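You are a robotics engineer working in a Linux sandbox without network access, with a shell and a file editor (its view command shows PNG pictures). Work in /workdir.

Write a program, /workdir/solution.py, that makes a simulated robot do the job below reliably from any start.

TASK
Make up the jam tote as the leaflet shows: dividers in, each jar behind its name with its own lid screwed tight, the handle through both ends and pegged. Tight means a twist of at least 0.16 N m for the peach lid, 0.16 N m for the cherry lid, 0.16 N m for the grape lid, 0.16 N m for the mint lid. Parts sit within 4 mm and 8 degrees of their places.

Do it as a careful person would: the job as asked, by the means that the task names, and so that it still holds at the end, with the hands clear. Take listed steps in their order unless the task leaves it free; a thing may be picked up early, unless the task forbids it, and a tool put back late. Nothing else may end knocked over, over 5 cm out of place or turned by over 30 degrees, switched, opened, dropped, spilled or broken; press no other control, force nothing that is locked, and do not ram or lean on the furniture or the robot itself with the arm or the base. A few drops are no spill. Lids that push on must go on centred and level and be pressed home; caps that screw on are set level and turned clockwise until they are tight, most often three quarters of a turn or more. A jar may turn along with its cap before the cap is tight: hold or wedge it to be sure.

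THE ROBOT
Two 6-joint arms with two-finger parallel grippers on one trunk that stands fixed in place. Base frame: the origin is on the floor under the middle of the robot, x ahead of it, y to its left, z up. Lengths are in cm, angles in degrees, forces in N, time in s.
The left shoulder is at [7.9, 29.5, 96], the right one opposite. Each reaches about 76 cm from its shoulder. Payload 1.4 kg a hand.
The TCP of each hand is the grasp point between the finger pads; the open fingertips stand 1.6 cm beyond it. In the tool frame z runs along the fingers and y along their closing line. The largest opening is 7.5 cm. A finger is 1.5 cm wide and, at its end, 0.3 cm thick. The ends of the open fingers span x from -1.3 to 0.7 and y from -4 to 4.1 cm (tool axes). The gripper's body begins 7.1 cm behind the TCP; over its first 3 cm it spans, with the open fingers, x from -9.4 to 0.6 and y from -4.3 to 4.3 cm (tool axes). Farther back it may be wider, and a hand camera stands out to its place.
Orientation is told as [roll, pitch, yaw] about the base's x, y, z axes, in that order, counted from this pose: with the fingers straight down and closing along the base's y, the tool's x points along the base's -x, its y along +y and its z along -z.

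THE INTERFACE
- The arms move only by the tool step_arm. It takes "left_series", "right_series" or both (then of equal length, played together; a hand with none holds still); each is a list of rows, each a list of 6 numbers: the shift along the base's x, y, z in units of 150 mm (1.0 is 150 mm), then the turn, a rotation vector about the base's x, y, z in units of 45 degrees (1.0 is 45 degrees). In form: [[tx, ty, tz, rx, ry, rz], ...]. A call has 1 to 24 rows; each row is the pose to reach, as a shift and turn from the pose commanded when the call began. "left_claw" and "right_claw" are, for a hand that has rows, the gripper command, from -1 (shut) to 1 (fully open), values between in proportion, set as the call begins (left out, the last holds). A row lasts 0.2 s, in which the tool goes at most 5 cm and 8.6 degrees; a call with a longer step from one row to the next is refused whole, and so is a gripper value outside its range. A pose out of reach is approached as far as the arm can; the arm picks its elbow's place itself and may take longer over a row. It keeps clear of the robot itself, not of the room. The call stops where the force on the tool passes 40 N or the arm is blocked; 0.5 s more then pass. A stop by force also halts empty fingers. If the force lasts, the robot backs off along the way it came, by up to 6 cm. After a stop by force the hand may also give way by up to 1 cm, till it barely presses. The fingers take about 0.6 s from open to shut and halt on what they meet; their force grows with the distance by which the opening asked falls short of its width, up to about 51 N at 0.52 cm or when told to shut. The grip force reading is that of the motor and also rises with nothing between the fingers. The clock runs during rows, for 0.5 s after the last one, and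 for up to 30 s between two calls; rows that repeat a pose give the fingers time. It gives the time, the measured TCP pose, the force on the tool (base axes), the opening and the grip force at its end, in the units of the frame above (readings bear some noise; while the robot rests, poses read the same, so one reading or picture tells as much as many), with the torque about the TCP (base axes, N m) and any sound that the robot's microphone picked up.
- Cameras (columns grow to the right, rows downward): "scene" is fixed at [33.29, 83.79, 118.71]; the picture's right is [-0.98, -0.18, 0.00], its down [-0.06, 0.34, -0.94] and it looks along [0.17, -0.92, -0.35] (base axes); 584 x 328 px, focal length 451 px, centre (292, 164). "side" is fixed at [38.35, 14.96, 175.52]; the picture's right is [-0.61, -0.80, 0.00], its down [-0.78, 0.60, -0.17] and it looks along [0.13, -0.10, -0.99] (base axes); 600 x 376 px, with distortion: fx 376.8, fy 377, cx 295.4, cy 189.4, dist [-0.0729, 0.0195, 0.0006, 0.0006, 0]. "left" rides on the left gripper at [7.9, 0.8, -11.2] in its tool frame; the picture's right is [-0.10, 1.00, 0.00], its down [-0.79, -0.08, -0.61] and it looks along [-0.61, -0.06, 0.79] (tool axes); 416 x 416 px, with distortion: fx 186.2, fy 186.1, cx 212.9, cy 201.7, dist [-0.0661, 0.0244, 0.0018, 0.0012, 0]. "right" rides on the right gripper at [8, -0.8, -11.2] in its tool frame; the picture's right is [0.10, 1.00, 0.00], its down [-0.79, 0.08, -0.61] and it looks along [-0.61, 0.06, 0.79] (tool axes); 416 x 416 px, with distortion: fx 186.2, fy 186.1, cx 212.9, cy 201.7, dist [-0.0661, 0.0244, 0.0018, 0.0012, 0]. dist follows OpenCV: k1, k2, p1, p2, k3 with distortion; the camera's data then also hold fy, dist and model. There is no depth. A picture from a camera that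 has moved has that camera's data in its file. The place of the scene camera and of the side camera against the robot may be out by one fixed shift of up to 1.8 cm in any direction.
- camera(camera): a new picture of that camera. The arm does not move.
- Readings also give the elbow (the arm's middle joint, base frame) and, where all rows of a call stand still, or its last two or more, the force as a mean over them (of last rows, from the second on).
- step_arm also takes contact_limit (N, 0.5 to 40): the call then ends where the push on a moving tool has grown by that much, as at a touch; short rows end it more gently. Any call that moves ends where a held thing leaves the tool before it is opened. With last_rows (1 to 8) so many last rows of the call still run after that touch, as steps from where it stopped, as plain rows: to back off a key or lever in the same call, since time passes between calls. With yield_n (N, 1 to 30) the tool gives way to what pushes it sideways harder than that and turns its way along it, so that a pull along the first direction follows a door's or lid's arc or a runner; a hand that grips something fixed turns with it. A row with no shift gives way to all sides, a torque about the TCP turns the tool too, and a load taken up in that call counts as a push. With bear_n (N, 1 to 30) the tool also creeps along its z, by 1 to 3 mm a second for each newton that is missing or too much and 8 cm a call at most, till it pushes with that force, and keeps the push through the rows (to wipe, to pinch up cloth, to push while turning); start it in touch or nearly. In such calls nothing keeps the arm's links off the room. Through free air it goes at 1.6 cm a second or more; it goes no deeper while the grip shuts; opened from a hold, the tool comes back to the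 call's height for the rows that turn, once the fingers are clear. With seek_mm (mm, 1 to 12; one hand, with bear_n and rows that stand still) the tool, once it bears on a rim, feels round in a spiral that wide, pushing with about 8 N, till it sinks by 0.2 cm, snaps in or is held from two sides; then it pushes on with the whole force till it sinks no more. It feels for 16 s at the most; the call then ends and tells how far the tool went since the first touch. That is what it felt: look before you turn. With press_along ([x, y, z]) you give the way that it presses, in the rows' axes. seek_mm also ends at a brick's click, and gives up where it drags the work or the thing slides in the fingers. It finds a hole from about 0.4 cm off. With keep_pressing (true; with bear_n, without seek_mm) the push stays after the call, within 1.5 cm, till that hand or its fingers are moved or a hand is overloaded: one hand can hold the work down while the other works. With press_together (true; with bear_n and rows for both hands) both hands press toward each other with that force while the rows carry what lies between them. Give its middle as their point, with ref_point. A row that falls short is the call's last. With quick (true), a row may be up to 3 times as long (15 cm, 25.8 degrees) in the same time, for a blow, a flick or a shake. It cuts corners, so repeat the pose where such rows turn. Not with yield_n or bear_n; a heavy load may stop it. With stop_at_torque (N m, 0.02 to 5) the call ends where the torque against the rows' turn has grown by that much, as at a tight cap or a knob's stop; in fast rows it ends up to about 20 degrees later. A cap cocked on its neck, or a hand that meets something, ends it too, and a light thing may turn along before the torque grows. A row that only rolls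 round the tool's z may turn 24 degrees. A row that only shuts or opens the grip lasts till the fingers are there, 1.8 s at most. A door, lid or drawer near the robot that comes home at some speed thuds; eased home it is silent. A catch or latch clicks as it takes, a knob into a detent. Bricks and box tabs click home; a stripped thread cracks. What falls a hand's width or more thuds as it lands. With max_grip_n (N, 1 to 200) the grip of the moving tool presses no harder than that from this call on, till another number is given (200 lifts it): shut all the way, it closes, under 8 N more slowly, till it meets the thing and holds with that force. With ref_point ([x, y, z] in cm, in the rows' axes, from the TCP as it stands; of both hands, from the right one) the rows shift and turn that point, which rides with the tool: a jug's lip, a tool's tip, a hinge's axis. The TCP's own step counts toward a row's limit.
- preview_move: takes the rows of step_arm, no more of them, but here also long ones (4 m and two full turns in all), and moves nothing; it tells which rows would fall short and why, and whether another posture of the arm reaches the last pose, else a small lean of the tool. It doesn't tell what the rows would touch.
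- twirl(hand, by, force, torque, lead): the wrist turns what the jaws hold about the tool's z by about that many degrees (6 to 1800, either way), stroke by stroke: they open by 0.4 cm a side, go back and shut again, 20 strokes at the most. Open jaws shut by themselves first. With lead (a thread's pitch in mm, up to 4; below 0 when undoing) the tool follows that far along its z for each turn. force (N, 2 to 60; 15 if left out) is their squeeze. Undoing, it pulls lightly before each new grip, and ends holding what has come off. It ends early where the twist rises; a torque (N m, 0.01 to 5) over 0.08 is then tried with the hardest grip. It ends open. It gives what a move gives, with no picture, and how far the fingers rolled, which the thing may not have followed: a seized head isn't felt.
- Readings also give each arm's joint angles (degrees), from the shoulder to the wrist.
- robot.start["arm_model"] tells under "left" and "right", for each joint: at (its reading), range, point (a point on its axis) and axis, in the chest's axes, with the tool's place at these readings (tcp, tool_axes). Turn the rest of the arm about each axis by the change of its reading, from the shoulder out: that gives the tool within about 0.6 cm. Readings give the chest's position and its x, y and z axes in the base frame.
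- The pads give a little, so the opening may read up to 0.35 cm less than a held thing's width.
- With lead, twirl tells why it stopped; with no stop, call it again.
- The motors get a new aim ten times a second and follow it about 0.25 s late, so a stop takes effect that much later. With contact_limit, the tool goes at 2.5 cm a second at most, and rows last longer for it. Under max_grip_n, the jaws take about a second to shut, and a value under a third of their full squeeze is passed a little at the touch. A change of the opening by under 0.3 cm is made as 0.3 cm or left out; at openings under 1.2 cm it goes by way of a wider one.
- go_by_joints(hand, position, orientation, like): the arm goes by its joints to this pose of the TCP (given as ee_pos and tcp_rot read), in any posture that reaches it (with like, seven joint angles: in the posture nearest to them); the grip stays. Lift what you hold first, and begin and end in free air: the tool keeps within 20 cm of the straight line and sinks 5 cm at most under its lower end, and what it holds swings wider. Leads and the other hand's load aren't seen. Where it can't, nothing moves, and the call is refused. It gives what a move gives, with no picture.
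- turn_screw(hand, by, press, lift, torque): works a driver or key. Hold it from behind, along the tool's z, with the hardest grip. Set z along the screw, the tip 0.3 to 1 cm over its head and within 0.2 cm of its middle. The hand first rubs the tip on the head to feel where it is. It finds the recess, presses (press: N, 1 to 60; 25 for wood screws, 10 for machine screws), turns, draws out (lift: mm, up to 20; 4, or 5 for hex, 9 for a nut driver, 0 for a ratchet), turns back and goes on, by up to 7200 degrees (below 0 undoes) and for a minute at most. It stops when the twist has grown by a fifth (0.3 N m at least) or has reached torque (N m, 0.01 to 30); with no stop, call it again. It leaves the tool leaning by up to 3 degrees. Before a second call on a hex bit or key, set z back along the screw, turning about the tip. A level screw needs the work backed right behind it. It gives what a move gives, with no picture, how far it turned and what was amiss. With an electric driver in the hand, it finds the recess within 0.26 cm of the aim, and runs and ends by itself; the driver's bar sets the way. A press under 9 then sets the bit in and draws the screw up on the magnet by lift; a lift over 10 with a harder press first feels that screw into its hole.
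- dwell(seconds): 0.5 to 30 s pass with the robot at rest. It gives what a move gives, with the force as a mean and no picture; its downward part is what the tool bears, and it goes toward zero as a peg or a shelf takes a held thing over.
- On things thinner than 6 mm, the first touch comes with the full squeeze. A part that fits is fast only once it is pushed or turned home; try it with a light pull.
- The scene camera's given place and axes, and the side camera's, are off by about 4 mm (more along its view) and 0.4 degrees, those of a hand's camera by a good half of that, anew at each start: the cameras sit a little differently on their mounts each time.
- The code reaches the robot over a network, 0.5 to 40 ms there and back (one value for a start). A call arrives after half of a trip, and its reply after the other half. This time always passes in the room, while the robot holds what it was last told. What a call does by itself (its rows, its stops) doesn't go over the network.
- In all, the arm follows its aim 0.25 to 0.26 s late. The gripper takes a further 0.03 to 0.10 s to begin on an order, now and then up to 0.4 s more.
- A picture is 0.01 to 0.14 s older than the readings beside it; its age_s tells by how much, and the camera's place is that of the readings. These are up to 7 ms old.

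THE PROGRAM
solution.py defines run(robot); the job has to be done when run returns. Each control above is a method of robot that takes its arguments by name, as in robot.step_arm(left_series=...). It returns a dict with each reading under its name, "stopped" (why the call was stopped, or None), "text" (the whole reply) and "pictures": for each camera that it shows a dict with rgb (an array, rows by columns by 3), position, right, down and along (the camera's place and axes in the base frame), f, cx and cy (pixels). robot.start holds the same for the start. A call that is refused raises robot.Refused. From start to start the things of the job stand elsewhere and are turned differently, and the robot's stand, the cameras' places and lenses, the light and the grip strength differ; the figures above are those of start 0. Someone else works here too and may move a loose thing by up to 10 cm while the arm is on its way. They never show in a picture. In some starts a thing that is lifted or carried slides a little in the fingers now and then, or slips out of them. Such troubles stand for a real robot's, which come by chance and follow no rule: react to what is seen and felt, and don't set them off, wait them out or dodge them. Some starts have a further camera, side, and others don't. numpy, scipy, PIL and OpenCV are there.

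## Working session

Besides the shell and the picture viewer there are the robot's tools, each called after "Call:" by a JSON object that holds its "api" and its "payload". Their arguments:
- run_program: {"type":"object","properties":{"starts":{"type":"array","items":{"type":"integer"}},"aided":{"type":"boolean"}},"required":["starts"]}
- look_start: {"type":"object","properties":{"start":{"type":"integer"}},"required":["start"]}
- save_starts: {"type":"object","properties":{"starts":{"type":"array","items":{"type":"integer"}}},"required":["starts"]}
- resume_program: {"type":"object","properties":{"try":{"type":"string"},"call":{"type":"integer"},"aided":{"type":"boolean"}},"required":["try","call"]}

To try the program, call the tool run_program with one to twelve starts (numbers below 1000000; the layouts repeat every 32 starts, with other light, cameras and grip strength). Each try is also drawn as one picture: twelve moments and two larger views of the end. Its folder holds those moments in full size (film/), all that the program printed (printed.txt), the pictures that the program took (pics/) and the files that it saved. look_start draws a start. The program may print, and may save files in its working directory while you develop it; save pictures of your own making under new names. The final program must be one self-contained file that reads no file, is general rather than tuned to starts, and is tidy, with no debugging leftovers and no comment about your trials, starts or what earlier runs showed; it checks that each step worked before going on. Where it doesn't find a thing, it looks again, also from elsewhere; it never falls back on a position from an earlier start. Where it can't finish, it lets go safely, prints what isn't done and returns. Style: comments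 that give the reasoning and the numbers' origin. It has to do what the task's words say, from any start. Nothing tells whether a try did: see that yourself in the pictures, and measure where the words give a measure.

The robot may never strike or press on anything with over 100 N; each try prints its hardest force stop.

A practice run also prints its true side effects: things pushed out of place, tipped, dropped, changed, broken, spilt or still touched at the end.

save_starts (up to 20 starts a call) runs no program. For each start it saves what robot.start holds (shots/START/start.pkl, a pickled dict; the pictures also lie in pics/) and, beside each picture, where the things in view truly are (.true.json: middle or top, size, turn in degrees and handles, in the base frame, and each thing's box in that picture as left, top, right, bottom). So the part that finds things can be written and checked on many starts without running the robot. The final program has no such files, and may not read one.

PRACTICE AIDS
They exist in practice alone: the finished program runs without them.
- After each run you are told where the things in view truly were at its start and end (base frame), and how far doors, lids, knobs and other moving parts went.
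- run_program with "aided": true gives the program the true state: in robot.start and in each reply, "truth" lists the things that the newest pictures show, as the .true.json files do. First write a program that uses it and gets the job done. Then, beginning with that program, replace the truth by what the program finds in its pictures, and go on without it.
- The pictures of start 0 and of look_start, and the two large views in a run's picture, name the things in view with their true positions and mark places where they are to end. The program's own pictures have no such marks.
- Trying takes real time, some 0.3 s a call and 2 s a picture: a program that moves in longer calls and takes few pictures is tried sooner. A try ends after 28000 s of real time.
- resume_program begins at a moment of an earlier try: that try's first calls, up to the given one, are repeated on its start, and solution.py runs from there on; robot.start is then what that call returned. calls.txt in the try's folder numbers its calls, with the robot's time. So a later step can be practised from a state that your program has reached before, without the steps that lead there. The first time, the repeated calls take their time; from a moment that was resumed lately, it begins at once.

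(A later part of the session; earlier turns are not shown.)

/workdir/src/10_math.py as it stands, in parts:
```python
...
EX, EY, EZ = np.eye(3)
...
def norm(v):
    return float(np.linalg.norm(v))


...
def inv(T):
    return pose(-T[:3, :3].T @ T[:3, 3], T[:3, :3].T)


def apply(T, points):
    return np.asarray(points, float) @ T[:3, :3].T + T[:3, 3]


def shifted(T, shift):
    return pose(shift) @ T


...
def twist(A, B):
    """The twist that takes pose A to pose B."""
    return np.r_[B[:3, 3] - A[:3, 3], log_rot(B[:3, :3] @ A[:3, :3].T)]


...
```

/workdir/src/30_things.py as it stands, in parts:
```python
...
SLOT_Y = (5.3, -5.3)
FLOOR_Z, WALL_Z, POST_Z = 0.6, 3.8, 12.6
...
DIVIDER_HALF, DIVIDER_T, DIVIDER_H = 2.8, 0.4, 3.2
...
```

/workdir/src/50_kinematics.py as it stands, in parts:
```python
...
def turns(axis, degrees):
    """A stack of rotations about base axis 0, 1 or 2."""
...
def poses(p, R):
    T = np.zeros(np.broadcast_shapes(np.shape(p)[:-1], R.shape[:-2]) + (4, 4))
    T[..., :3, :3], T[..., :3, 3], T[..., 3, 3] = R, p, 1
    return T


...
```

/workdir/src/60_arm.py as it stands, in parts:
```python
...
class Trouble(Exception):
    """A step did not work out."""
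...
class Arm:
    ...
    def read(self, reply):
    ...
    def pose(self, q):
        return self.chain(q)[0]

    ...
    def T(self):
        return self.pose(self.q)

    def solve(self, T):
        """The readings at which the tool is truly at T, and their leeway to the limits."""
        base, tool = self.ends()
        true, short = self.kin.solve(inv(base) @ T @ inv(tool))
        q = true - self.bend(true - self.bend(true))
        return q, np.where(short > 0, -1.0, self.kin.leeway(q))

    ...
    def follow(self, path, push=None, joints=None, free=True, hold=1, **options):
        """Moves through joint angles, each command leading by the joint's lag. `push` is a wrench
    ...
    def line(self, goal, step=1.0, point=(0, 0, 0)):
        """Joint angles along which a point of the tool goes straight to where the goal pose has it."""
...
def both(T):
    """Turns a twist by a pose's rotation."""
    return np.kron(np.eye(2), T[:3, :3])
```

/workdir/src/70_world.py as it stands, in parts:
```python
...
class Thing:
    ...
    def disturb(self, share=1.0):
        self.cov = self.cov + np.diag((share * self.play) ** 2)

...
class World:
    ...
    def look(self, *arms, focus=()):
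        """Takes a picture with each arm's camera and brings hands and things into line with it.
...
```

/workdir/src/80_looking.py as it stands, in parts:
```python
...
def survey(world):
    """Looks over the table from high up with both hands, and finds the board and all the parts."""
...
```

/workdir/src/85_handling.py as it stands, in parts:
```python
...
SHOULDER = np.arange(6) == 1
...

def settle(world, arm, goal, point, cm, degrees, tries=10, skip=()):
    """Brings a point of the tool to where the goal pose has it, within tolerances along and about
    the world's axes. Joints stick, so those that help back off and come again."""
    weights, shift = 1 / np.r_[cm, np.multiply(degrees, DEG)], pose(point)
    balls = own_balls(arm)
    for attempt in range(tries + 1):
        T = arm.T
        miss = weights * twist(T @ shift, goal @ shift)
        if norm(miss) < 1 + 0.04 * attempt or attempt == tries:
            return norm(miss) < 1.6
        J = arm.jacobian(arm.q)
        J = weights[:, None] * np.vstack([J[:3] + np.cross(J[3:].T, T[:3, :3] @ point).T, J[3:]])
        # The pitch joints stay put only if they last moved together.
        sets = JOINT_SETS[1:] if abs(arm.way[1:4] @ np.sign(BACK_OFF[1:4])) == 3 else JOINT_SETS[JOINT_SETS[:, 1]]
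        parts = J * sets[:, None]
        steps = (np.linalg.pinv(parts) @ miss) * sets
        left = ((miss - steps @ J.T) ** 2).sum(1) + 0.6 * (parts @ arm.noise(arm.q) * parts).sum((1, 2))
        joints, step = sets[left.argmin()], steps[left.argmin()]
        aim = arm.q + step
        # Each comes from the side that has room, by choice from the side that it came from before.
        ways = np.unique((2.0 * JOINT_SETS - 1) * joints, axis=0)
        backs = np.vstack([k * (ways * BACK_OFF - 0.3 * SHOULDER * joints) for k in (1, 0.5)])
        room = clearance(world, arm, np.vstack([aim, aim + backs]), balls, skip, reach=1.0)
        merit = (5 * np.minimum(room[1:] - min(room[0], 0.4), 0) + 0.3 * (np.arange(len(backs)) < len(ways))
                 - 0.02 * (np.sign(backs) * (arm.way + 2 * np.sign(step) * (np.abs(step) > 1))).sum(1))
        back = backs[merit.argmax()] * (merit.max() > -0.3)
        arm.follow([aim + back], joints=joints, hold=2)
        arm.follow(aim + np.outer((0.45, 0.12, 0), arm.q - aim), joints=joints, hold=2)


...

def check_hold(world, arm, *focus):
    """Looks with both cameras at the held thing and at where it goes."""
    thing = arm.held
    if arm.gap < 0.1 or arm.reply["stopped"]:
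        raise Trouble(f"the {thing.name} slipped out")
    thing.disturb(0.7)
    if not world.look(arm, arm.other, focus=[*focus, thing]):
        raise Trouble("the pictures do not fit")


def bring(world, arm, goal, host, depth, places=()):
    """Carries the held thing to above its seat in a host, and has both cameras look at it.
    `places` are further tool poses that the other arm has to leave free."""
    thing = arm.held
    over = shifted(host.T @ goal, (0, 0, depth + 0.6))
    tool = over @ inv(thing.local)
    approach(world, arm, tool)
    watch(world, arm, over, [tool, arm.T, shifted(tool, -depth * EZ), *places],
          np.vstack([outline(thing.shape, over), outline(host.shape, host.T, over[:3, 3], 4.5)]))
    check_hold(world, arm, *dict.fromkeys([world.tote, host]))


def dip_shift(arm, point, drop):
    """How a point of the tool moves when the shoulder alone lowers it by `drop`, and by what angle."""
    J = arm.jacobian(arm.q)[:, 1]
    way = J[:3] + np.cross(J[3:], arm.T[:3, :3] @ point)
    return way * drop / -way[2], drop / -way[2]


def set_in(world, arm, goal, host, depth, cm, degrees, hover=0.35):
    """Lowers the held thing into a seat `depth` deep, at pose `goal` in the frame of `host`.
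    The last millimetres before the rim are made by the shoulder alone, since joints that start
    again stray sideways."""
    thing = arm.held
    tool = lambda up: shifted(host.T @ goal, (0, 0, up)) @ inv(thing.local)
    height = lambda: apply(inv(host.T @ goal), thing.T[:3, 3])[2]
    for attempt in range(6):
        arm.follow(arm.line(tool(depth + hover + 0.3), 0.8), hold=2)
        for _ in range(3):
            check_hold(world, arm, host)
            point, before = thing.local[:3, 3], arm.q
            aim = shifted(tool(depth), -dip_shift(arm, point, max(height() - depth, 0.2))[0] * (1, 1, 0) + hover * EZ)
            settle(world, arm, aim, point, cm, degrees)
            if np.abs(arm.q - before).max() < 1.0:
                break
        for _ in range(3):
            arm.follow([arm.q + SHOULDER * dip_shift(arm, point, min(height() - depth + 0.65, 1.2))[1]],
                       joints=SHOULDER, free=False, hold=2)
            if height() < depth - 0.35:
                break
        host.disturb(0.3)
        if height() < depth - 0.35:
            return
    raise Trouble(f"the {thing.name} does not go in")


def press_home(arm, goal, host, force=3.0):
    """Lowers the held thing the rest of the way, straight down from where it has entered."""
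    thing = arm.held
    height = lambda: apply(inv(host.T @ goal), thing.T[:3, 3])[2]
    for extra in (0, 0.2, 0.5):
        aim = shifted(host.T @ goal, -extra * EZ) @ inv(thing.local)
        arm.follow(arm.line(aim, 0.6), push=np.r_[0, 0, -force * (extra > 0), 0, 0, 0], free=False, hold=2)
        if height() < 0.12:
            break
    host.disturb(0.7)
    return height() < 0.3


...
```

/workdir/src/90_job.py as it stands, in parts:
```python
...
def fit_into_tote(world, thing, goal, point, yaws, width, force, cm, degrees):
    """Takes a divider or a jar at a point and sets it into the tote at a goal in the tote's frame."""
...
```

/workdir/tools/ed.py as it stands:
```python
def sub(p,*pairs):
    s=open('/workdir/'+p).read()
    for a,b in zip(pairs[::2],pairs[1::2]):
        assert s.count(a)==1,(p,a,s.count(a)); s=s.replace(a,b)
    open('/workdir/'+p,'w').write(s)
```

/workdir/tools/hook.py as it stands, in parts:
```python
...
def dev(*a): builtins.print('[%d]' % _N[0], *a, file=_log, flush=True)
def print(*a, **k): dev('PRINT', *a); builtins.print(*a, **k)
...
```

```bash
cd /workdir; cut -c1-210 runs/030_start0/dev.txt | sed -n 1,150p
```

```text
[7] look True 0.1s l 0.82/202 [0.68 0.04 0.2 ]
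[8] look True 0.1s r 0.74/216 [-0.18 -0.29 -0.24]
[10] look True 0.1s l 0.64/261 [ 0.38 -0.39 -0.18]
[12] look True 0.1s r 0.77/254 [ 0.21 -0.03 -0.07]
[12] search_for calls 0 8.1s 
[12] survey calls 12 9.0s 
[14] travel calls 1 0.0s left at [-11.2    7.46   6.62] course 0 tilt 50 q [-29. -68. 119.  -7. -19. -17.] err [0.01 0.1  0.09]
[15] look True 0.5s l 0.73/1341 [-0.35  0.37  0.22] | divider 0.65/38 [ 0.1   0.01  0.    0.01  0.   -0.82]
[17] look True 0.5s l 0.71/1125 [-0.03 -0.02 -0.04] | divider 0.64/36 [ 0.04  0.06  0.   -0.01  0.    0.7 ]
[19] settle calls 2 0.0s (True, array([ 0.  ,  0.08, -0.1 ,  0.05,  0.31,  0.06]))
[21] pick calls 9 1.3s left divider gap 0.31
[22] travel calls 1 0.0s left at [-0.67  5.28  9.62] course -0 tilt 50 q [-25. -55.  89.   9. -16. -14.] err [ 0.11 -0.05  0.17]
[23] travel calls 1 0.0s right at [-9.75 -5.72 11.96] course 89 tilt 50 q [ 25. -48.  64.  50. -50. -47.] err [-0.16  0.08 -0.05]
[25] look True 1.3s l 0.75/1696 [-0.05 -0.13 -0.  ] r 0.77/1121 [ 0.38 -0.01  0.33] | tote 0.79/1983 [-0.   -0.   -0.   -0.02  0.03 -0.13] | divider 0.70/49 [-0.17 -0.07  0.01  0.62 -0.03  0.37]
[28] look True 1.2s l 0.78/1602 [-0.01  0.03 -0.06] r 0.77/1102 [ 0.01 -0.01  0.01] | tote 0.82/1942 [-0.   -0.01  0.01 -0.01  0.02  0.02] | divider 0.61/47 [-0.01  0.04 -0.03  0.38 -0.2  -0.02]
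[38] settle calls 10 0.2s (True, array([-0.01,  0.03, -0.06,  0.17,  0.22, -0.15]))
[44] look True 1.3s l 0.78/1611 [-0.05 -0.05 -0.04] r 0.76/1156 [ 0.03 -0.   -0.  ] | tote 0.82/1966 [ 0.01  0.    0.   -0.01 -0.    0.  ] | divider 0.63/52 [-0.07 -0.06 -0.01 -0.01  0.42 -0.15]
[48] settle calls 4 0.1s (True, array([-0.  ,  0.06, -0.  ,  0.31, -0.01,  0.34]))
[50] look True 1.3s l 0.78/1608 [-0.03 -0.05 -0.01] r 0.77/1139 [ 0.01 -0.   -0.01] | tote 0.83/1972 [-0.01  0.02  0.    0.   -0.    0.03] | divider 0.59/53 [-0.02 -0.07 -0.   -0.24 -0.13 -0.09]
[52] settle calls 2 0.1s (True, array([-0.03, -0.01,  0.01,  0.41, -0.03, -0.03]))
[58] look True 1.1s l 0.77/1602 [0.02 0.05 0.  ] r 0.76/1169 [ 0.01 -0.04  0.01] | tote 0.81/1961 [ 0.01  0.01 -0.    0.   -0.01 -0.08] | divider 0.67/52 [ 0.02  0.06 -0.03  0.47 -0.64 -0.17]
[66] settle calls 8 0.2s (True, array([ 0.01,  0.04,  0.06, -0.57,  0.04, -0.35]))
[68] look True 1.3s l 0.78/1607 [0.04 0.07 0.05] r 0.76/1178 [-0.01 -0.02 -0.03] | tote 0.82/1972 [ 0.02 -0.02  0.   -0.   -0.    0.01] | divider 0.65/52 [0.05 0.09 0.08 0.72 0.16 0.21]
[80] settle calls 12 0.2s (True, array([ 0.  ,  0.02,  0.09, -1.48, -0.06,  0.08]))
[86] look True 1.2s l 0.79/1605 [-0.04 -0.02 -0.07] r 0.76/1176 [ 0.01  0.01 -0.  ] | tote 0.82/1967 [ 0.01 -0.    0.    0.   -0.01 -0.05] | divider 0.69/47 [-0.05 -0.03 -0.07 -0.19  0.46 -0.13]
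[96] settle calls 10 0.2s (True, array([ 0.02,  0.  , -0.  ,  0.34, -0.1 ,  0.53]))
[98] look True 1.2s l 0.79/1600 [-0.03 -0.07 -0.02] r 0.76/1133 [-0.    0.01  0.  ] | tote 0.82/1941 [ 0.01 -0.01 -0.   -0.    0.02  0.01] | divider 0.79/44 [-0.05 -0.1  -0.02  0.26 -0.14 -0.84]
[100] settle calls 2 0.0s (True, array([-0.02, -0.05,  0.  ,  0.6 ,  0.01, -0.04]))
[102] look True 1.2s l 0.77/1571 [-0.    0.   -0.01] r 0.76/1131 [-0.01  0.   -0.  ] | tote 0.81/1901 [-0.   -0.01  0.   -0.01  0.   -0.06] | divider 0.70/46 [-0.02  0.01  0.    0.05 -0.13  0.06]
[104] settle calls 2 0.0s (True, array([ 0.04, -0.04, -0.  ,  0.68,  0.16, -0.12]))
[105] set_in calls 80 11.1s 
[106] press_home calls 1 0.0s (np.True_, array([-0.03, -0.02,  0.08,  0.26,  0.14,  0.12]))
[110] look True 1.1s l 0.81/1686 [0.04 0.   0.03] r 0.76/1107 [-0.02  0.01 -0.  ] | tote 0.81/1950 [ 0.05  0.09  0.01  0.04 -0.08  0.29] | divider 0.89/15 [ 0.02  0.1   0.01 -0.01 -0.08  0.44]
[110] PRINT divider [-0.03 -0.01  0.07  0.21  0.14  0.27] (0.8878111929247494, 15)
[110] STATE divider
[112] travel calls 1 0.0s right at [-23.87 -38.46  26.2 ] course 12 tilt 15 q [ -8. -98.  90.  81.  -7. -16.] err [ 0.18 -0.    0.11]
[113] travel calls 1 0.0s left at [-11.16   4.02   9.11] course -1 tilt 50 q [-33. -68. 112.   2. -22. -19.] err [-0.14 -0.11  0.17]
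[114] look True 0.5s l 0.77/1337 [-0.02 -0.03  0.02] | divider 0.74/64 [ 0.07 -0.   -0.   -0.02  0.01  0.52]
[116] look True 0.5s l 0.73/1201 [-0.01  0.04 -0.04] | divider 0.68/36 [ 0.08 -0.03  0.   -0.03  0.02  0.33]
[118] settle calls 2 0.0s (True, array([0.13, 0.02, 0.03, 0.06, 0.12, 0.24]))
[120] pick calls 10 1.4s left divider gap 0.31
[121] travel calls 1 0.0s left at [-0.74 -5.25  9.52] course -0 tilt 50 q [-36. -44.  69.  21. -24. -22.] err [ 0.03 -0.1  -0.  ]
[123] travel calls 2 0.1s right at [ -2.03 -18.5   11.62] course 7 tilt 22 q [ 15. -46.  57.  56. -11.  15.] err [0.21 0.12 0.07]
[125] look True 1.2s l 0.79/1619 [-0.05 -0.03 -0.03] r 0.78/1155 [-0.02 -0.16 -0.01] | tote 0.79/1684 [ 0.01  0.03 -0.   -0.02 -0.02  0.09] | divider 0.65/49 [-0.16 -0.    0.02  0.36  0.31 -0.1 ]
[128] look True 1.2s l 0.78/1550 [ 0.    0.05 -0.02] r 0.78/1105 [ 0. -0. -0.] | tote 0.80/1611 [-0.   -0.   -0.    0.01  0.01  0.01] | divider 0.57/60 [-0.02  0.07 -0.02  0.33  0.46  0.44]
[140] settle calls 12 0.3s (True, array([-0.01,  0.02, -0.13,  1.11, -0.06, -0.16]))
[142] look True 1.2s l 0.80/1543 [-0.08 -0.08 -0.07] r 0.77/1103 [ 0.    0.01 -0.01] | tote 0.81/1598 [ 0.    0.02  0.    0.01 -0.    0.06] | divider 0.54/52 [-0.1  -0.1  -0.08 -0.35 -0.15 -0.14]
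[152] settle calls 10 0.2s (True, array([ 0.01,  0.02, -0.03,  0.8 , -0.26,  0.44]))
[158] look True 1.1s l 0.79/1535 [-0.01  0.02 -0.02] r 0.79/1114 [0.01 0.01 0.  ] | tote 0.80/1617 [-0.01 -0.01  0.   -0.01  0.   -0.03] | divider 0.58/58 [-0.01  0.03 -0.02  0.05  0.08  0.14]
[168] settle calls 10 0.2s (True, array([-0.02, -0.02,  0.03, -0.12, -0.23,  0.12]))
[174] look True 1.2s l 0.78/1544 [-0.01  0.03 -0.06] r 0.80/1109 [-0.   -0.01 -0.01] | tote 0.80/1605 [-0.   -0.01  0.    0.    0.01  0.02] | divider 0.56/57 [-0.02  0.04 -0.08  0.2   0.62  0.02]
[182] settle calls 8 0.2s (True, array([-0.01,  0.03, -0.12,  0.58,  0.02,  0.3 ]))
[184] look True 1.2s l 0.80/1553 [-0.04 -0.04 -0.02] r 0.79/1093 [-0.    0.01  0.  ] | tote 0.81/1596 [0.   0.01 0.   0.01 0.   0.05] | divider 0.56/54 [-0.02 -0.04 -0.01  0.15 -0.38 -0.12]
[188] settle calls 4 0.1s (True, array([ 0.04,  0.03,  0.06,  0.1 ,  0.08, -0.26]))
[194] look True 1.2s l 0.79/1556 [-0.01 -0.01 -0.02] r 0.79/1096 [-0.01  0.01 -0.  ] | tote 0.81/1581 [ 0.   -0.01  0.    0.01  0.02 -0.14] | divider 0.54/54 [-0.04 -0.01 -0.01  0.04  0.46  0.05]
[200] settle calls 6 0.2s (True, array([-0.01,  0.01, -0.08,  0.4 , -0.17, -0.03]))
[202] look True 1.1s l 0.80/1549 [-0.02 -0.02 -0.04] r 0.79/1100 [-0.  0. -0.] | tote 0.81/1598 [-0.01  0.01  0.    0.   -0.01  0.03] | divider 0.60/54 [ 0.   -0.03 -0.06 -0.11  0.09 -0.09]
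[210] settle calls 8 0.2s (True, array([-0.02,  0.04, -0.08,  0.54,  0.19, -0.41]))
[211] set_in calls 86 9.7s 
[212] press_home calls 1 0.0s (np.True_, array([ 0.03,  0.01, -0.02, -0.02,  0.01, -0.23]))
[216] look True 1.1s l 0.79/1639 [-0.03 -0.07 -0.  ] r 0.80/1225 [-0.01  0.01 -0.02] | tote 0.80/1744 [-0.03  0.01 -0.   -0.08 -0.08 -0.27] | divider 0.73/45 [-0.05  0.   -0.02  0.58 -0.78 -0.5 ]
[216] PRINT divider [ 0.03  0.01 -0.04  0.63 -0.69 -0.47] (0.7275672130456685, 45)
[216] STATE divider
[219] travel calls 2 0.3s left at [ 4.35 21.28 14.56] course -25 tilt 60 q [  4. -59.  90.   2.  27.  19.] err [ 0.09 -0.04  0.16]
[220] look True 0.3s l 0.71/523 [0.06 0.11 0.1 ] | peach jar 0.76/78 [-0.    0.01 -0.    0.03  0.05  0.  ]
[222] look True 0.3s l 0.62/506 [-0.01 -0.04  0.01] | peach jar 0.48/68 [ 0.03 -0.02  0.    0.01  0.01  0.  ]
[224] settle calls 2 0.0s (True, array([-0.03, -0.03,  0.  ,  0.35,  0.  , -0.03]))
[226] pick calls 10 1.2s left peach jar gap 3.84
[227] travel calls 1 0.4s left at [ 0.03  7.25 19.02] course -85 tilt 60 q [ -4. -39.  40.  75.  61.  75.] err [ 0.14 -0.27  0.86]
[229] travel calls 2 0.4s right at [-9.24  3.6   6.08] course 127 tilt 25 q [ 53. -32.  48.  51.  12. -71.] err [ 0.29 -0.11  0.1 ]
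[231] look True 1.0s l 0.81/670 [-0.09  0.07  0.04] r 0.81/1588 [ 0.19 -0.28 -0.23] | tote 0.81/1163 [-0.01  0.   -0.   -0.02  0.    0.08] | peach jar 0.73/106 [-0.05  0.1   0.04  1.3  -0.53  0.01]
[234] look True 1.1s l 0.77/797 [-0.02 -0.03 -0.  ] r 0.78/1532 [ 0.01 -0.01 -0.01] | tote 0.79/1088 [-0.    0.   -0.   -0.01 -0.03  0.  ] | peach jar 0.67/112 [-0.08 -0.13 -0.03 -2.22  0.15 -0.04]
[244] settle calls 10 0.3s (True, array([ 0.06, -0.04,  0.15, -0.09,  0.05,  1.65]))
[246] look True 1.1s l 0.73/764 [ 0.01  0.03 -0.01] r 0.79/1503 [ 0.   -0.01  0.01] | tote 0.79/1072 [ 0.01  0.02 -0.   -0.01  0.01 -0.02] | peach jar 0.68/106 [ 0.02  0.04 -0.    0.1  -0.04  0.01]
[250] settle calls 4 0.1s (True, array([ 0.03, -0.03, -0.09,  0.62,  0.06, -0.31]))
[252] look True 1.1s l 0.75/776 [-0.04 -0.   -0.09] r 0.78/1523 [ 0.03  0.   -0.02] | tote 0.79/1076 [-0.02  0.01  0.   -0.   -0.    0.11] | peach jar 0.68/112 [-0.06 -0.02 -0.1  -0.25  0.08  0.02]
[252] settle calls 0 0.0s (True, array([ 0.11,  0.  ,  0.02,  0.87, -0.03, -0.22]))
[253] set_in calls 22 3.7s 
[254] press_home calls 1 0.0s (np.True_, array([-0.06,  0.2 , -0.01,  0.04,  0.29,  0.03]))
[258] look True 1.0s l 0.84/645 [ 0.02  0.02 -0.01] r 0.79/1596 [-0.04  0.02 -0.01] | tote 0.83/1157 [-0.12  0.04  0.    0.05  0.05  0.69] | peach jar 0.58/64 [-0.04  0.02  0.08 -0.14  0.69  0.69]
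[258] PRINT peach jar [  0.11   0.18   0.06  -0.62   0.76 -59.66] (0.5799078621428243, 64)
[258] STATE jar
[260] travel calls 1 0.1s left at [10.89 16.77  9.18] course -25 tilt 50 q [ -2. -37.  58.  21.  19.  18.] err [-0.06 -0.09 -0.06]
[261] look True 0.2s l 0.79/522 [0.05 0.08 0.09] | mint jar 0.64/113 [ 0.03  0.03 -0.   -0.03  0.01  0.  ]
[263] look True 0.2s l 0.81/469 [ 0.01 -0.1  -0.01] | mint jar 0.66/93 [ 0.01 -0.05 -0.01 -0.    0.    0.  ]
[265] settle calls 2 0.0s (True, array([-0.1 , -0.06, -0.01,  0.23,  0.02,  0.13]))
[267] pick calls 9 0.9s left mint jar gap 3.81
[270] travel calls 3 0.2s right at [-23.87 -38.46  26.2 ] course 12 tilt 15 q [ -8. -98.  89.  81.  -7. -15.] err [-0.17 -0.06 -0.18]
[271] travel calls 1 0.1s left at [ 1.24 -7.26 19.34] course -65 tilt 50 q [-24. -40.  41.  49.  33.  32.] err [ 0.17 -0.41  0.96]
[273] travel calls 2 0.1s right at [ -9.03 -15.04  10.99] course -26 tilt 52 q [ 36. -68. 104.  12.  36.  59.] err [-0.09 -0.03 -0.09]
[275] look True 0.8s l 0.83/691 [ 0.02  0.03 -0.07] r 0.80/1198 [0.13 0.12 0.07] | tote 0.86/782 [ 0.01  0.02 -0.    0.01 -0.02 -0.15] | mint jar 0.59/131 [ 0.08  0.11  0.03  0.87 -0.67  0.05]
[278] look True 1.0s l 0.76/1212 [-0.   -0.01  0.02] r 0.80/1160 [-0.01  0.   -0.  ] | tote 0.77/1120 [-0.01 -0.    0.   -0.   -0.01  0.11] | mint jar 0.57/155 [ 0.03 -0.07 -0.01 -0.19  0.3  -0.05]
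[280] settle calls 2 0.1s (True, array([-0.04,  0.06,  0.02, -0.03,  0.12,  1.5 ]))
[282] look True 0.9s l 0.76/1188 [-0.02  0.02 -0.07] r 0.79/1158 [0.01 0.01 0.  ] | tote 0.76/1067 [ 0.02  0.   -0.    0.   -0.02 -0.07] | mint jar 0.58/149 [-0.02  0.03 -0.07 -0.01 -0.29  0.04]
[286] settle calls 4 0.1s (True, array([-0.05, -0.1 , -0.02,  0.94, -0.32,  0.69]))
[288] look True 1.0s l 0.76/1178 [ 0.05  0.03 -0.01] r 0.80/1163 [-0.   -0.01 -0.01] | tote 0.77/1058 [-0.02  0.01  0.   -0.01 -0.01  0.03] | mint jar 0.59/153 [ 0.06  0.03 -0.01  0.14 -0.12  0.06]
[294] settle calls 6 0.1s (True, array([-0.07, -0.09, -0.01,  0.34, -0.51, -0.48]))
[295] set_in calls 20 3.2s 
[296] press_home calls 1 0.0s (np.True_, array([ 0.09,  0.15, -0.02,  0.22, -0.02,  0.22]))
[300] look True 1.0s l 0.79/1076 [-0.01 -0.03  0.03] r 0.81/1137 [-0.    0.   -0.01] | tote 0.79/926 [-0.01 -0.01  0.    0.    0.04  0.01] | mint jar 0.75/84 [ 0.04 -0.01  0.03  0.16 -0.39  0.01]
[300] PRINT mint jar [  0.14   0.14   0.01   0.52  -0.3  -39.58] (0.7486906647618352, 84)
[300] STATE jar
[302] travel calls 1 0.4s left at [-3.59 17.08  9.22] course -5 tilt 45 q [ -8. -64. 103.   7.  -0.   1.] err [ 0.   -0.05  0.03]
[303] look True 0.4s l 0.74/1040 [0.05 0.01 0.02] | grape jar 0.70/106 [ 0.03 -0.01 -0.   -0.01  0.01  0.  ]
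[305] look True 0.4s l 0.76/827 [-0.    0.03  0.  ] | grape jar 0.55/92 [ 0.02 -0.01 -0.   -0.02 -0.02 -0.  ]
[307] settle calls 2 0.0s (True, array([ 0.06,  0.03, -0.08,  0.23, -0.07,  0.26]))
[309] pick calls 9 1.6s left grape jar gap 3.88
[310] travel calls 1 0.5s left at [-1.85 -1.22 12.24] course -35 tilt 45 q [-25. -54.  78.  23.   9.   9.] err [ 0.56 -0.24  0.67]
[312] look True 1.2s l 0.80/1648 [ 0.04  0.04 -0.01] r 0.79/1162 [-0.01 -0.03 -0.02] | tote 0.83/1361 [-0.01 -0.01  0.01  0.02 -0.    0.12] | grape jar 0.55/149 [ 0.01  0.02  0.05 -0.52 -0.03  0.07]
[315] look True 1.2s l 0.80/1618 [-0.02 -0.02 -0.02] r 0.77/1133 [-0.01  0.02 -0.02] | tote 0.84/1304 [ 0.   -0.01  0.    0.03  0.02  0.01] | grape jar 0.48/174 [-0.01 -0.03 -0.03  0.06  0.05 -0.05]
[319] settle calls 4 0.1s (True, array([ 0.08, -0.03,  0.09, -0.13,  0.01,  0.08]))
[321] look True 1.2s l 0.79/1583 [-0.01  0.05 -0.07] r 0.78/1148 [-0.    0.01  0.  ] | tote 0.84/1320 [0.   0.   0.   0.02 0.01 0.  ] | grape jar 0.45/172 [-0.02  0.06 -0.07  0.11  0.11  0.07]
[325] settle calls 4 0.1s (True, array([ 0.02,  0.03,  0.06, -0.26,  0.17,  0.76]))
[326] set_in calls 14 2.6s 
[327] press_home calls 1 0.0s (np.True_, array([ 0.13,  0.01, -0.06, -0.03, -0.06,  0.18]))
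[331] look True 1.0s l 0.82/1315 [ 0.02 -0.03  0.03] r 0.79/1119 [ 0.01 -0.    0.  ] | tote 0.85/1200 [-0.    0.    0.    0.01  0.04  0.03] | grape jar 0.43/86 [ 0.03  0.02  0.05  0.   -0.04  0.03]
[331] PRINT grape jar [  0.16   0.02  -0.02  -0.    -0.15 -29.66] (0.4313237379524185, 86)
[331] STATE jar
[333] travel calls 1 0.2s left at [-11.65  22.5    9.11] course -0 tilt 55 q [ -2. -79. 134. -19.   0.   2.] err [-0.07 -0.19 -0.02]
[334] look True 0.4s l 0.76/799 [ 0.02 -0.06  0.02] | cherry jar 0.72/114 [-0.01  0.04 -0.    0.   -0.08 -0.  ]
[336] look True 0.4s l 0.71/855 [-0.02  0.04 -0.03] | cherry jar 0.58/87 [ 0.02 -0.05 -0.01 -0.02 -0.03 -0.  ]
[344] settle calls 8 0.1s (True, array([-0.03,  0.14,  0.05,  0.1 ,  0.04,  0.45]))
[346] pick calls 15 1.4s left cherry jar gap 3.84
[347] travel calls 1 0.7s left at [-0.74  2.97 13.64] course -10 tilt 55 q [-26. -60.  91.   6. -10.  -6.] err [ 0.6  -0.21  0.84]
[348] travel calls 1 0.1s right at [ 2.08 -8.57 14.95] course 46 tilt 51 q [ 21. -50.  66.  23. -26.  -6.] err [ 0.08 -0.   -0.09]
[350] look True 1.2s l 0.79/1617 [-0.01 -0.05  0.02] r 0.75/1111 [ 0.04 -0.01  0.08] | tote 0.78/1620 [ 0.   -0.04 -0.    0.05 -0.01  0.02] | cherry jar 0.57/119 [-0.06 -0.04 -0.    0.21  0.8  -0.08]
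[353] look True 1.4s l 0.76/1611 [-0.02  0.04 -0.01] r 0.78/1075 [ 0.01 -0.01  0.  ] | tote 0.78/1723 [ 0.   -0.02 -0.    0.01  0.    0.03] | cherry jar 0.58/131 [-0.02  0.06 -0.    0.09 -0.14  0.09]
[357] settle calls 4 0.1s (True, array([ 0.02, -0.01,  0.05, -0.35,  0.18,  0.83]))
[359] look True 1.3s l 0.76/1648 [0.03 0.01 0.03] r 0.77/1064 [ 0.   -0.    0.02] | tote 0.78/1750 [-0.01  0.01 -0.    0.   -0.02 -0.  ] | cherry jar 0.51/136 [ 0.03  0.04  0.03  0.18 -0.03  0.08]
[359] settle calls 0 0.0s (True, array([-0.11,  0.01,  0.02, -0.54,  0.19,  0.75]))
[360] set_in calls 10 2.9s 
[361] press_home calls 1 0.0s (np.True_, array([ 0.01,  0.05,  0.03,  0.13, -0.04,  0.2 ]))
[365] look True 1.5s l 0.75/1725 [-0.01  0.04 -0.02] r 0.78/1062 [0.01 0.   0.01] | tote 0.77/1771 [ 0.   -0.01  0.01  0.03  0.03  0.02] | cherry jar 0.64/94 [ 0.   -0.02 -0.04 -0.3   0.02  0.02]
[365] PRINT cherry jar [ 0.01  0.05 -0.02 -0.2  -0.07 -9.75] (0.6352983058854733, 94)
[365] STATE jar
[367] travel calls 1 0.1s right at [ -3.63 -17.61   5.18] course 45 tilt 50 q [ 16. -55. 102.  -6. -24. -16.] err [0.01 0.02 0.09]
[368] look True 0.4s r 0.81/811 [0.06 0.11 0.  ] | peach lid 0.81/74 [-0.    0.04 -0.01 -0.01  0.03 -0.  ]
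[370] look True 0.4s r 0.72/666 [-0.05 -0.01  0.01] | peach lid 0.79/70 [0.03 0.03 0.   0.05 0.01 0.  ]
[374] settle calls 4 0.1s (True, array([ 0.07,  0.05,  0.05, -0.31,  0.15, -0.05]))
[376] pick calls 11 1.2s right peach lid gap 4.42
[377] travel calls 1 0.1s left at [-26.11  25.5   26.2 ] course -8 tilt 15 q [   4. -101.   93.   83.    6.   15.] err [-0.01 -0.03 -0.01]
[378] travel calls 1 1.1s right at [-0.34  5.99 14.06] course 66 tilt 50 q [ 36. -33.  38.  35. -25. -16.] err [ 0.17 -0.02 -0.07]
[380] travel calls 2 0.1s left at [-6.88 16.1  10.81] course 48 tilt 40 q [-13. -70. 103.  23. -20. -58.] err [-0.07 -0.23  0.07]
[382] look True 1.0s r 0.79/783 [ 0.07 -0.15  0.02] l 0.81/930 [-0.02  0.    0.04] | tote 0.76/662 [ 0.04 -0.02 -0.01 -0.05 -0.02 -0.12] | peach jar 0.67/116 [ 0.03  0.   -0.02 -0.09 -0.05 -0.12] | peach lid 0.
[385] look True 0.9s r 0.72/1141 [-0.08  0.04 -0.01] l 0.78/771 [-0.01 -0.01 -0.01] | peach jar 0.45/86 [ 0.   -0.03 -0.    0.01 -0.01  0.06] | peach lid 0.74/90 [-0.08  0.02 -0.01 -0.38 -0.16  0.18]
[399] settle calls 14 0.3s (True, array([-0.03,  0.05, -0.02, -0.16, -0.18, -0.17]))
[401] look True 0.9s r 0.71/1072 [-0.   -0.06 -0.02] l 0.77/774 [-0.01 -0.04 -0.  ] | peach jar 0.45/86 [ 0.    0.04 -0.    0.01 -0.01 -0.07] | peach lid 0.73/94 [-0.01 -0.08 -0.01  0.02  0.06  0.09]
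[421] settle calls 20 0.5s (False, array([ 0.3 ,  0.02,  0.35,  0.21, -0.31, -1.83]))
[423] look True 1.0s r 0.69/1108 [-0.01 -0.09 -0.01] l 0.77/752 [-0.   -0.   -0.01] | peach jar 0.46/68 [-0.02  0.05 -0.   -0.    0.01  0.03] | peach lid 0.70/85 [-0.   -0.1   0.    0.17 -0.38  0.11]
[443] settle calls 20 0.5s (True, array([-0.05,  0.09, -0.04, -0.17,  0.18,  0.8 ]))
```

```bash
cd /workdir
cat > tmp/e1.py <<'E'
import sys; sys.path.insert(0,'tools')
from ed import sub
s=open('src/85_handling.py').read()
a=s.index('def set_in('); b=s.index('def press_home(')
s=s[:a]+'''def feel(arm, T, radius=0.25, force=1.5):
    """Rubs the held thing over its seat in a spiral about tool pose T, so that it drops in where it
    fits. The two turns lie closer together than a seat's play of 2 mm."""
    u = np.sqrt(np.arange(1, 20) / 19)
    shifts = radius * np.r_[u, 0.5, 0][:, None] * turns(2, 720 * np.r_[u, 1, 1])[..., 0]
    arm.follow(arm.solve(poses(T[:3, 3] + shifts, T[:3, :3]))[0], push=np.r_[0, 0, -force, 0, 0, 0], free=False)


def set_in(world, arm, goal, host, depth, cm, degrees, hover=0.35):
    """Lowers the held thing into a seat `depth` deep, at pose `goal` in the frame of `host`.
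    The last millimetres before the rim are made by the shoulder alone, since joints that start
    again stray sideways."""
    thing = arm.held
    tool = lambda up: shifted(host.T @ goal, (0, 0, up)) @ inv(thing.local)
    height = lambda: apply(inv(host.T @ goal), thing.T[:3, 3])[2]
    for attempt in range(4):
        arm.follow(arm.line(tool(depth + hover + 0.2), 0.8), hold=2)
        for _ in range(2):
            check_hold(world, arm, [host], both=True)
            point, before = thing.local[:3, 3], arm.q
            aim = shifted(tool(depth), -dip_shift(arm, point, max(height() - depth, 0.2))[0] * (1, 1, 0) + hover * EZ)
            settle(world, arm, aim, point, cm, degrees)
            if np.abs(arm.q - before).max() < 3:
                break
        arm.follow([arm.q + SHOULDER * dip_shift(arm, point, min(height() - depth + 0.75, 1.6))[1]],
                   joints=SHOULDER, free=False, hold=2)
        dev('dipped', twist(host.T @ goal, thing.T) * _TW, depth)
        for radius in (0.22, 0.35):
            if height() > depth - 0.35:
                feel(arm, tool(depth - 0.4), radius)
                dev('felt', twist(host.T @ goal, thing.T) * _TW, depth)
        host.disturb(0.4)
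        if height() < depth - 0.35:
            return
    raise Trouble(f"the {thing.name} does not go in")


'''+s[b:]
open('src/85_handling.py','w').write(s)
sub('src/85_handling.py','def settle(world, arm, goal, point, cm, degrees, tries=10, skip=()):','def settle(world, arm, goal, point, cm, degrees, tries=4, skip=()):',
'if norm(miss) < 1 + 0.04 * attempt or attempt == tries:','if norm(miss) < 1 + 0.15 * attempt or attempt == tries:',
'return norm(miss) < 1.6','return norm(miss) < 1.8',
'''def check_hold(world, arm, *focus):
    """Looks with both cameras at the held thing and at where it goes."""''','''def check_hold(world, arm, focus, both=False):
    """Looks at the held thing and at where it goes, with the arm's own camera or with both."""''',
'if not world.look(arm, arm.other, focus=[*focus, thing]):','if not world.look(*[arm, arm.other][:1 + both], focus=[*focus, thing]):',
'check_hold(world, arm, *dict.fromkeys([world.tote, host]))','check_hold(world, arm, dict.fromkeys([world.tote, host]))')
E
python3 tmp/e1.py
cat > tmp/x_div.py <<'E'
def work(world):
    t0 = time.time()
    survey(world)
    for divider, y in zip(sorted(world.dividers, key=lambda d: -d.T[1, 3]), SLOT_Y):
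        fit_into_tote(world, divider, pose((0, y, FLOOR_Z)), (0, 0, 2.5), (0, 180), DIVIDER_T, 200, (0.07, 0.07, 0.25), (3, 1.5, 0.9))
    print('real', t0 % 10000, time.time() - t0, 'calls', _N[0], 'clock', world.left.reply.get('clock'), world.right.reply.get('clock'))
E
cat tools/ed.py tools/build.py tools/st.py; python3 tools/build.py tools/hook.py tmp/x_div.py
```

```text
def sub(p,*pairs):
    s=open('/workdir/'+p).read()
    for a,b in zip(pairs[::2],pairs[1::2]):
        assert s.count(a)==1,(p,a,s.count(a)); s=s.replace(a,b)
    open('/workdir/'+p,'w').write(s)
# build.py [state.pkl] [extra files...]: concatenates src/*.py (+ dev extras) into solution.py
import sys,glob,base64,zlib,os
text=''.join(open(f).read() for f in sorted(glob.glob('/workdir/src/*.py')))
for f in sys.argv[1:]:
    if f.endswith('.pkl'):
        n=int(os.path.basename(f).split('_')[1]); print('resume',f.split('/')[-2],'call',n)
        text+='\nSTATE = %r\n'%((n,base64.b64encode(zlib.compress(open(f,'rb').read()))),)
    else: text+='\n\n'+open(f).read()
compile(text,'solution.py','exec'); open('/workdir/solution.py','w').write(text)
exec(open('/workdir/tools/dev.py').read())
import types
os.chdir('/workdir/tmp'); sys.path.insert(0,'/workdir')
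h=open('/workdir/tools/hook.py').read(); exec(h[h.index('_CLS = '):h.index('_run = run')].replace('_W[0] = w','pass')); os.chdir('/workdir')
def state(path):
    return load_state(open(glob.glob(path)[0],'rb').read(),None)
```

Call:
{"api": "run_program", "payload": {"starts": [3,5,6,7], "aided": false}}

```text
start 3: the program ran to its end; ended at 119 s after 64 calls; force stops 0; side effects: none; picture: runs/031_start3/film.png
truly, at the start (base frame, cm): divider middle [45.5, 13.5, 76.4], turned -90.0 degrees; divider middle [45.5, 8.5, 76.4], turned -90.0 degrees; peach jam jar middle [61.0, 28.5, 77.4], turned -90.0 degrees; cherry jam jar middle [44.5, 27.1, 77.4], turned 159.0 degrees; grape jam jar middle [53.0, 23.0, 77.4], turned -90.0 degrees; mint jam jar middle [67.5, 22.5, 77.4], turned -90.0 degrees; handle bar middle [67.5, 2.0, 76.6], turned -90.0 degrees; handle peg middle [45.5, 2.2, 76.6], turned -90.0 degrees; handle peg middle [45.5, -2.2, 76.6], turned -90.0 degrees; peach lid middle [53.0, -11.0, 75.4], turned -90.0 degrees; cherry lid middle [61.0, -16.5, 75.4], turned -90.0 degrees; grape lid middle [44.5, -9.0, 75.4], turned -90.0 degrees; mint lid middle [45.5, -16.8, 75.4], turned -90.0 degrees; wooden tote middle [56.0, 6.0, 81.1], turned -90.0 degrees; prep board middle [56.0, 6.0, 75.4], turned -90.0 degrees
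truly, at the end (base frame, cm): divider middle [55.7, 11.3, 77.0], turned -92.0 degrees; divider middle [55.6, 0.7, 77.0], turned -91.0 degrees; peach jam jar middle [61.0, 28.5, 77.4], turned -90.0 degrees; cherry jam jar middle [44.5, 27.1, 77.4], turned 159.0 degrees; grape jam jar middle [53.0, 23.0, 77.4], turned -90.0 degrees; mint jam jar middle [67.5, 22.5, 77.4], turned -90.0 degrees; handle bar middle [67.5, 2.0, 76.6], turned -90.0 degrees; handle peg middle [45.5, 2.2, 76.6], turned -90.0 degrees; handle peg middle [45.5, -2.2, 76.6], turned -90.0 degrees; peach lid middle [53.0, -11.0, 75.4], turned -90.0 degrees; cherry lid middle [61.0, -16.5, 75.4], turned -90.0 degrees; grape lid middle [44.5, -9.0, 75.4], turned -90.0 degrees; mint lid middle [45.5, -16.8, 75.4], turned -90.0 degrees; wooden tote middle [55.6, 6.0, 81.1], turned -91.0 degrees; prep board middle [56.0, 6.0, 75.4], turned -90.0 degrees; jam tote leaflet middle [89.2, 12.5, 87.3], turned -85.0 degrees
divider [-0.09  0.06  0.12  0.34  0.33 -0.83] (0.9041127982825674, 13)
divider [-0.12  0.03 -0.03  0.27  0.58 -0.53] (0.8361908220271428, 46)
real 21.19770383834839 155.0564091205597 calls 64 clock 119.1 99.2

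start 5: the program ran to its end; ended at 116 s after 63 calls; force stops 0; side effects: none; picture: runs/031_start5/film.png
truly, at the start (base frame, cm): divider middle [45.5, 3.5, 76.4], turned -90.0 degrees; divider middle [45.5, -1.5, 76.4], turned -90.0 degrees; peach jam jar middle [61.0, 18.5, 77.4], turned -90.0 degrees; cherry jam jar middle [45.0, 18.5, 77.4], turned -90.0 degrees; grape jam jar middle [53.0, 13.0, 77.4], turned -90.0 degrees; mint jam jar middle [67.5, 12.5, 77.4], turned -90.0 degrees; handle bar middle [67.5, -8.0, 76.6], turned -90.0 degrees; handle peg middle [44.9, -5.9, 76.6], turned -75.0 degrees; handle peg middle [45.5, -12.2, 76.6], turned -90.0 degrees; peach lid middle [53.0, -21.0, 75.4], turned -90.0 degrees; cherry lid middle [61.0, -26.5, 75.4], turned -90.0 degrees; grape lid middle [43.2, -18.3, 75.4], turned -60.0 degrees; mint lid middle [45.5, -26.8, 75.4], turned -90.0 degrees; orange t-shirt middle [61.1, 39.3, 77.2], its own corners (two of the hem, then the upper outer ends) [[61.6, 31.4, 74.1], [60.7, 38.6, 74.1], [70.9, 44.2, 74.1], [53.4, 33.8, 74.1]], the middle of its top edge [63.3, 47.7, 74.5], 21% lying open
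truly, at the end (base frame, cm): divider middle [55.9, 1.4, 77.0], turned -91.0 degrees; divider middle [45.7, -0.3, 75.8], turned 90.0 degrees; peach jam jar middle [61.0, 18.5, 77.4], turned -90.0 degrees; cherry jam jar middle [45.0, 18.5, 77.4], turned -90.0 degrees; grape jam jar middle [53.0, 13.0, 77.4], turned -90.0 degrees; mint jam jar middle [67.5, 12.5, 77.4], turned -90.0 degrees; handle bar middle [67.5, -8.0, 76.6], turned -90.0 degrees; handle peg middle [44.9, -5.8, 76.5], turned -75.0 degrees; handle peg middle [45.5, -12.2, 76.6], turned -90.0 degrees; peach lid middle [53.0, -21.0, 75.4], turned -90.0 degrees; cherry lid middle [61.0, -26.5, 75.4], turned -90.0 degrees; grape lid middle [43.2, -18.3, 75.4], turned -60.0 degrees; mint lid middle [45.5, -26.8, 75.4], turned -90.0 degrees; wooden tote middle [55.9, -3.9, 81.1], turned -90.0 degrees; prep board middle [56.0, -4.0, 75.4], turned -90.0 degrees; orange t-shirt middle [61.1, 39.3, 77.2], its own corners (two of the hem, then the upper outer ends) [[61.6, 31.4, 74.1], [60.7, 38.6, 74.1], [70.9, 44.2, 74.1], [53.4, 33.8, 74.1]], the middle of its top edge [63.3, 47.7, 74.5], 21% lying open
divider [-0.12  0.03 -0.09  0.2   0.08 -1.23] (0.7146614904339087, 35)
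n(depth + 0.6, 3)).max(1))
  File "solution.py", line 1599, in take
    pick(world, arm, thing, grip, opening, width, force)
    ~~~~^^^^^^^^^^^^^^^^^^^^^^^^^^^^^^^^^^^^^^^^^^^^^^^^
  File "solution.py", line 1959, in g
    try: r = f(*a, **k)
             ~^^^^^^^^^
  File "solution.py", line 1577, in pick
    raise Trouble(f"the {thing.name} was moved")
<run_path>.Trouble: the divider was moved

start 6: the program ran to its end; ended at 158 s after 86 calls; force stops 0; side effects: none; picture: runs/031_start6/film.png
truly, at the start (base frame, cm): divider middle [45.5, 3.5, 76.4], turned -90.0 degrees; divider middle [45.5, -1.5, 76.4], turned -90.0 degrees; peach jam jar middle [62.2, 18.3, 77.4], turned -177.0 degrees; cherry jam jar middle [45.0, 18.5, 77.4], turned -90.0 degrees; grape jam jar middle [53.0, 13.0, 77.4], turned -90.0 degrees; mint jam jar middle [67.5, 12.5, 77.4], turned -90.0 degrees; handle bar middle [67.5, -8.0, 76.6], turned -90.0 degrees; handle peg middle [45.5, -7.8, 76.6], turned -90.0 degrees; handle peg middle [45.5, -12.2, 76.6], turned -90.0 degrees; peach lid middle [53.0, -21.0, 75.4], turned -90.0 degrees; cherry lid middle [61.0, -26.5, 75.4], turned -90.0 degrees; grape lid middle [45.7, -17.3, 75.4], turned -62.0 degrees; mint lid middle [45.5, -26.8, 75.4], turned -90.0 degrees; wooden tote middle [56.0, -4.0, 81.1], turned -90.0 degrees; orange t-shirt middle [61.1, 39.3, 77.2], its own corners (two of the hem, then the upper outer ends) [[61.6, 31.4, 74.1], [60.7, 38.6, 74.1], [70.9, 44.2, 74.1], [53.4, 33.8, 74.1]], the middle of its top edge [63.3, 47.7, 74.5], 21% lying open; prep board middle [56.0, -4.0, 75.4], turned -90.0 degrees
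truly, at the end (base frame, cm): divider middle [55.8, 1.2, 77.0], turned -91.0 degrees; divider middle [55.8, -9.4, 77.0], turned -89.0 degrees; peach jam jar middle [62.2, 18.3, 77.4], turned -177.0 degrees; cherry jam jar middle [45.0, 18.5, 77.4], turned -90.0 degrees; grape jam jar middle [53.0, 13.0, 77.4], turned -90.0 degrees; mint jam jar middle [67.5, 12.5, 77.4], turned -90.0 degrees; handle bar middle [67.5, -8.0, 76.6], turned -90.0 degrees; handle peg middle [45.5, -7.8, 76.6], turned -90.0 degrees; handle peg middle [45.5, -12.2, 76.6], turned -90.0 degrees; peach lid middle [53.0, -21.0, 75.4], turned -90.0 degrees; cherry lid middle [61.0, -26.5, 75.4], turned -90.0 degrees; grape lid middle [45.7, -17.3, 75.4], turned -62.0 degrees; mint lid middle [45.5, -26.8, 75.4], turned -90.0 degrees; wooden tote middle [55.8, -4.1, 81.1], turned -90.0 degrees; prep board middle [56.0, -4.0, 75.4], turned -90.0 degrees; jam tote leaflet middle [90.5, -10.2, 87.3], turned -85.0 degrees
divider [-0.02  0.04 -0.02  0.78  0.34 -0.64] (0.9177346252616045, 16)
divider [-0.12 -0.07 -0.03 -0.3   0.45  0.76] (0.9087999752281699, 49)
real 19.860865831375122 202.99180555343628 calls 86 clock 134.9 157.7

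start 7: the program ran to its end; ended at 179 s after 106 calls; force stops 0; side effects: none; picture: runs/031_start7/film.png
truly, at the start (base frame, cm): divider middle [45.5, 3.5, 76.4], turned -90.0 degrees; divider middle [45.5, -1.5, 76.4], turned -90.0 degrees; peach jam jar middle [61.0, 18.5, 77.4], turned -90.0 degrees; cherry jam jar middle [45.0, 18.5, 77.4], turned -90.0 degrees; grape jam jar middle [53.0, 13.0, 77.4], turned -90.0 degrees; mint jam jar middle [67.5, 12.5, 77.4], turned -90.0 degrees; handle bar middle [67.5, -8.0, 76.6], turned -90.0 degrees; handle peg middle [45.5, -7.8, 76.6], turned -90.0 degrees; handle peg middle [45.5, -12.2, 76.6], turned -90.0 degrees; peach lid middle [53.0, -21.0, 75.4], turned -90.0 degrees; cherry lid middle [61.0, -26.5, 75.4], turned -90.0 degrees; grape lid middle [43.6, -19.8, 75.4], turned -85.0 degrees; mint lid middle [45.5, -26.8, 75.4], turned -90.0 degrees; wooden tote middle [56.0, -4.0, 81.1], turned -90.0 degrees; prep board middle [56.0, -4.0, 75.4], turned -90.0 degrees; orange t-shirt middle [61.1, 39.3, 77.2], its own corners (two of the hem, then the upper outer ends) [[61.6, 31.4, 74.1], [60.7, 38.6, 74.1], [70.9, 44.2, 74.1], [53.4, 33.8, 74.1]], the middle of its top edge [63.3, 47.7, 74.5], 21% lying open
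truly, at the end (base frame, cm): divider middle [56.0, 1.2, 77.0], turned -91.0 degrees; divider middle [56.0, -9.3, 77.0], turned -90.0 degrees; peach jam jar middle [61.0, 18.5, 77.4], turned -90.0 degrees; cherry jam jar middle [45.0, 18.5, 77.4], turned -90.0 degrees; grape jam jar middle [53.0, 13.0, 77.4], turned -90.0 degrees; mint jam jar middle [67.5, 12.5, 77.4], turned -90.0 degrees; handle bar middle [67.5, -8.0, 76.6], turned -90.0 degrees; handle peg middle [45.5, -7.8, 76.6], turned -90.0 degrees; handle peg middle [45.5, -12.2, 76.6], turned -90.0 degrees; peach lid middle [53.0, -21.0, 75.4], turned -90.0 degrees; cherry lid middle [61.0, -26.5, 75.4], turned -90.0 degrees; grape lid middle [43.6, -19.8, 75.4], turned -85.0 degrees; mint lid middle [45.5, -26.8, 75.4], turned -90.0 degrees; wooden tote middle [56.0, -4.0, 81.1], turned -91.0 degrees; prep board middle [56.0, -4.0, 75.4], turned -90.0 degrees; jam tote leaflet middle [89.4, -5.1, 87.3], turned -97.0 degrees
divider [ 0.02 -0.07  0.   -0.64 -0.93 -0.2 ] (0.8799859171633725, 22)
divider [-0.08  0.    0.01  0.58 -0.03  1.  ] (0.8402755135677596, 41)
real 18.11530375480652 180.4656364917755 calls 106 clock 158.2 178.6
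```

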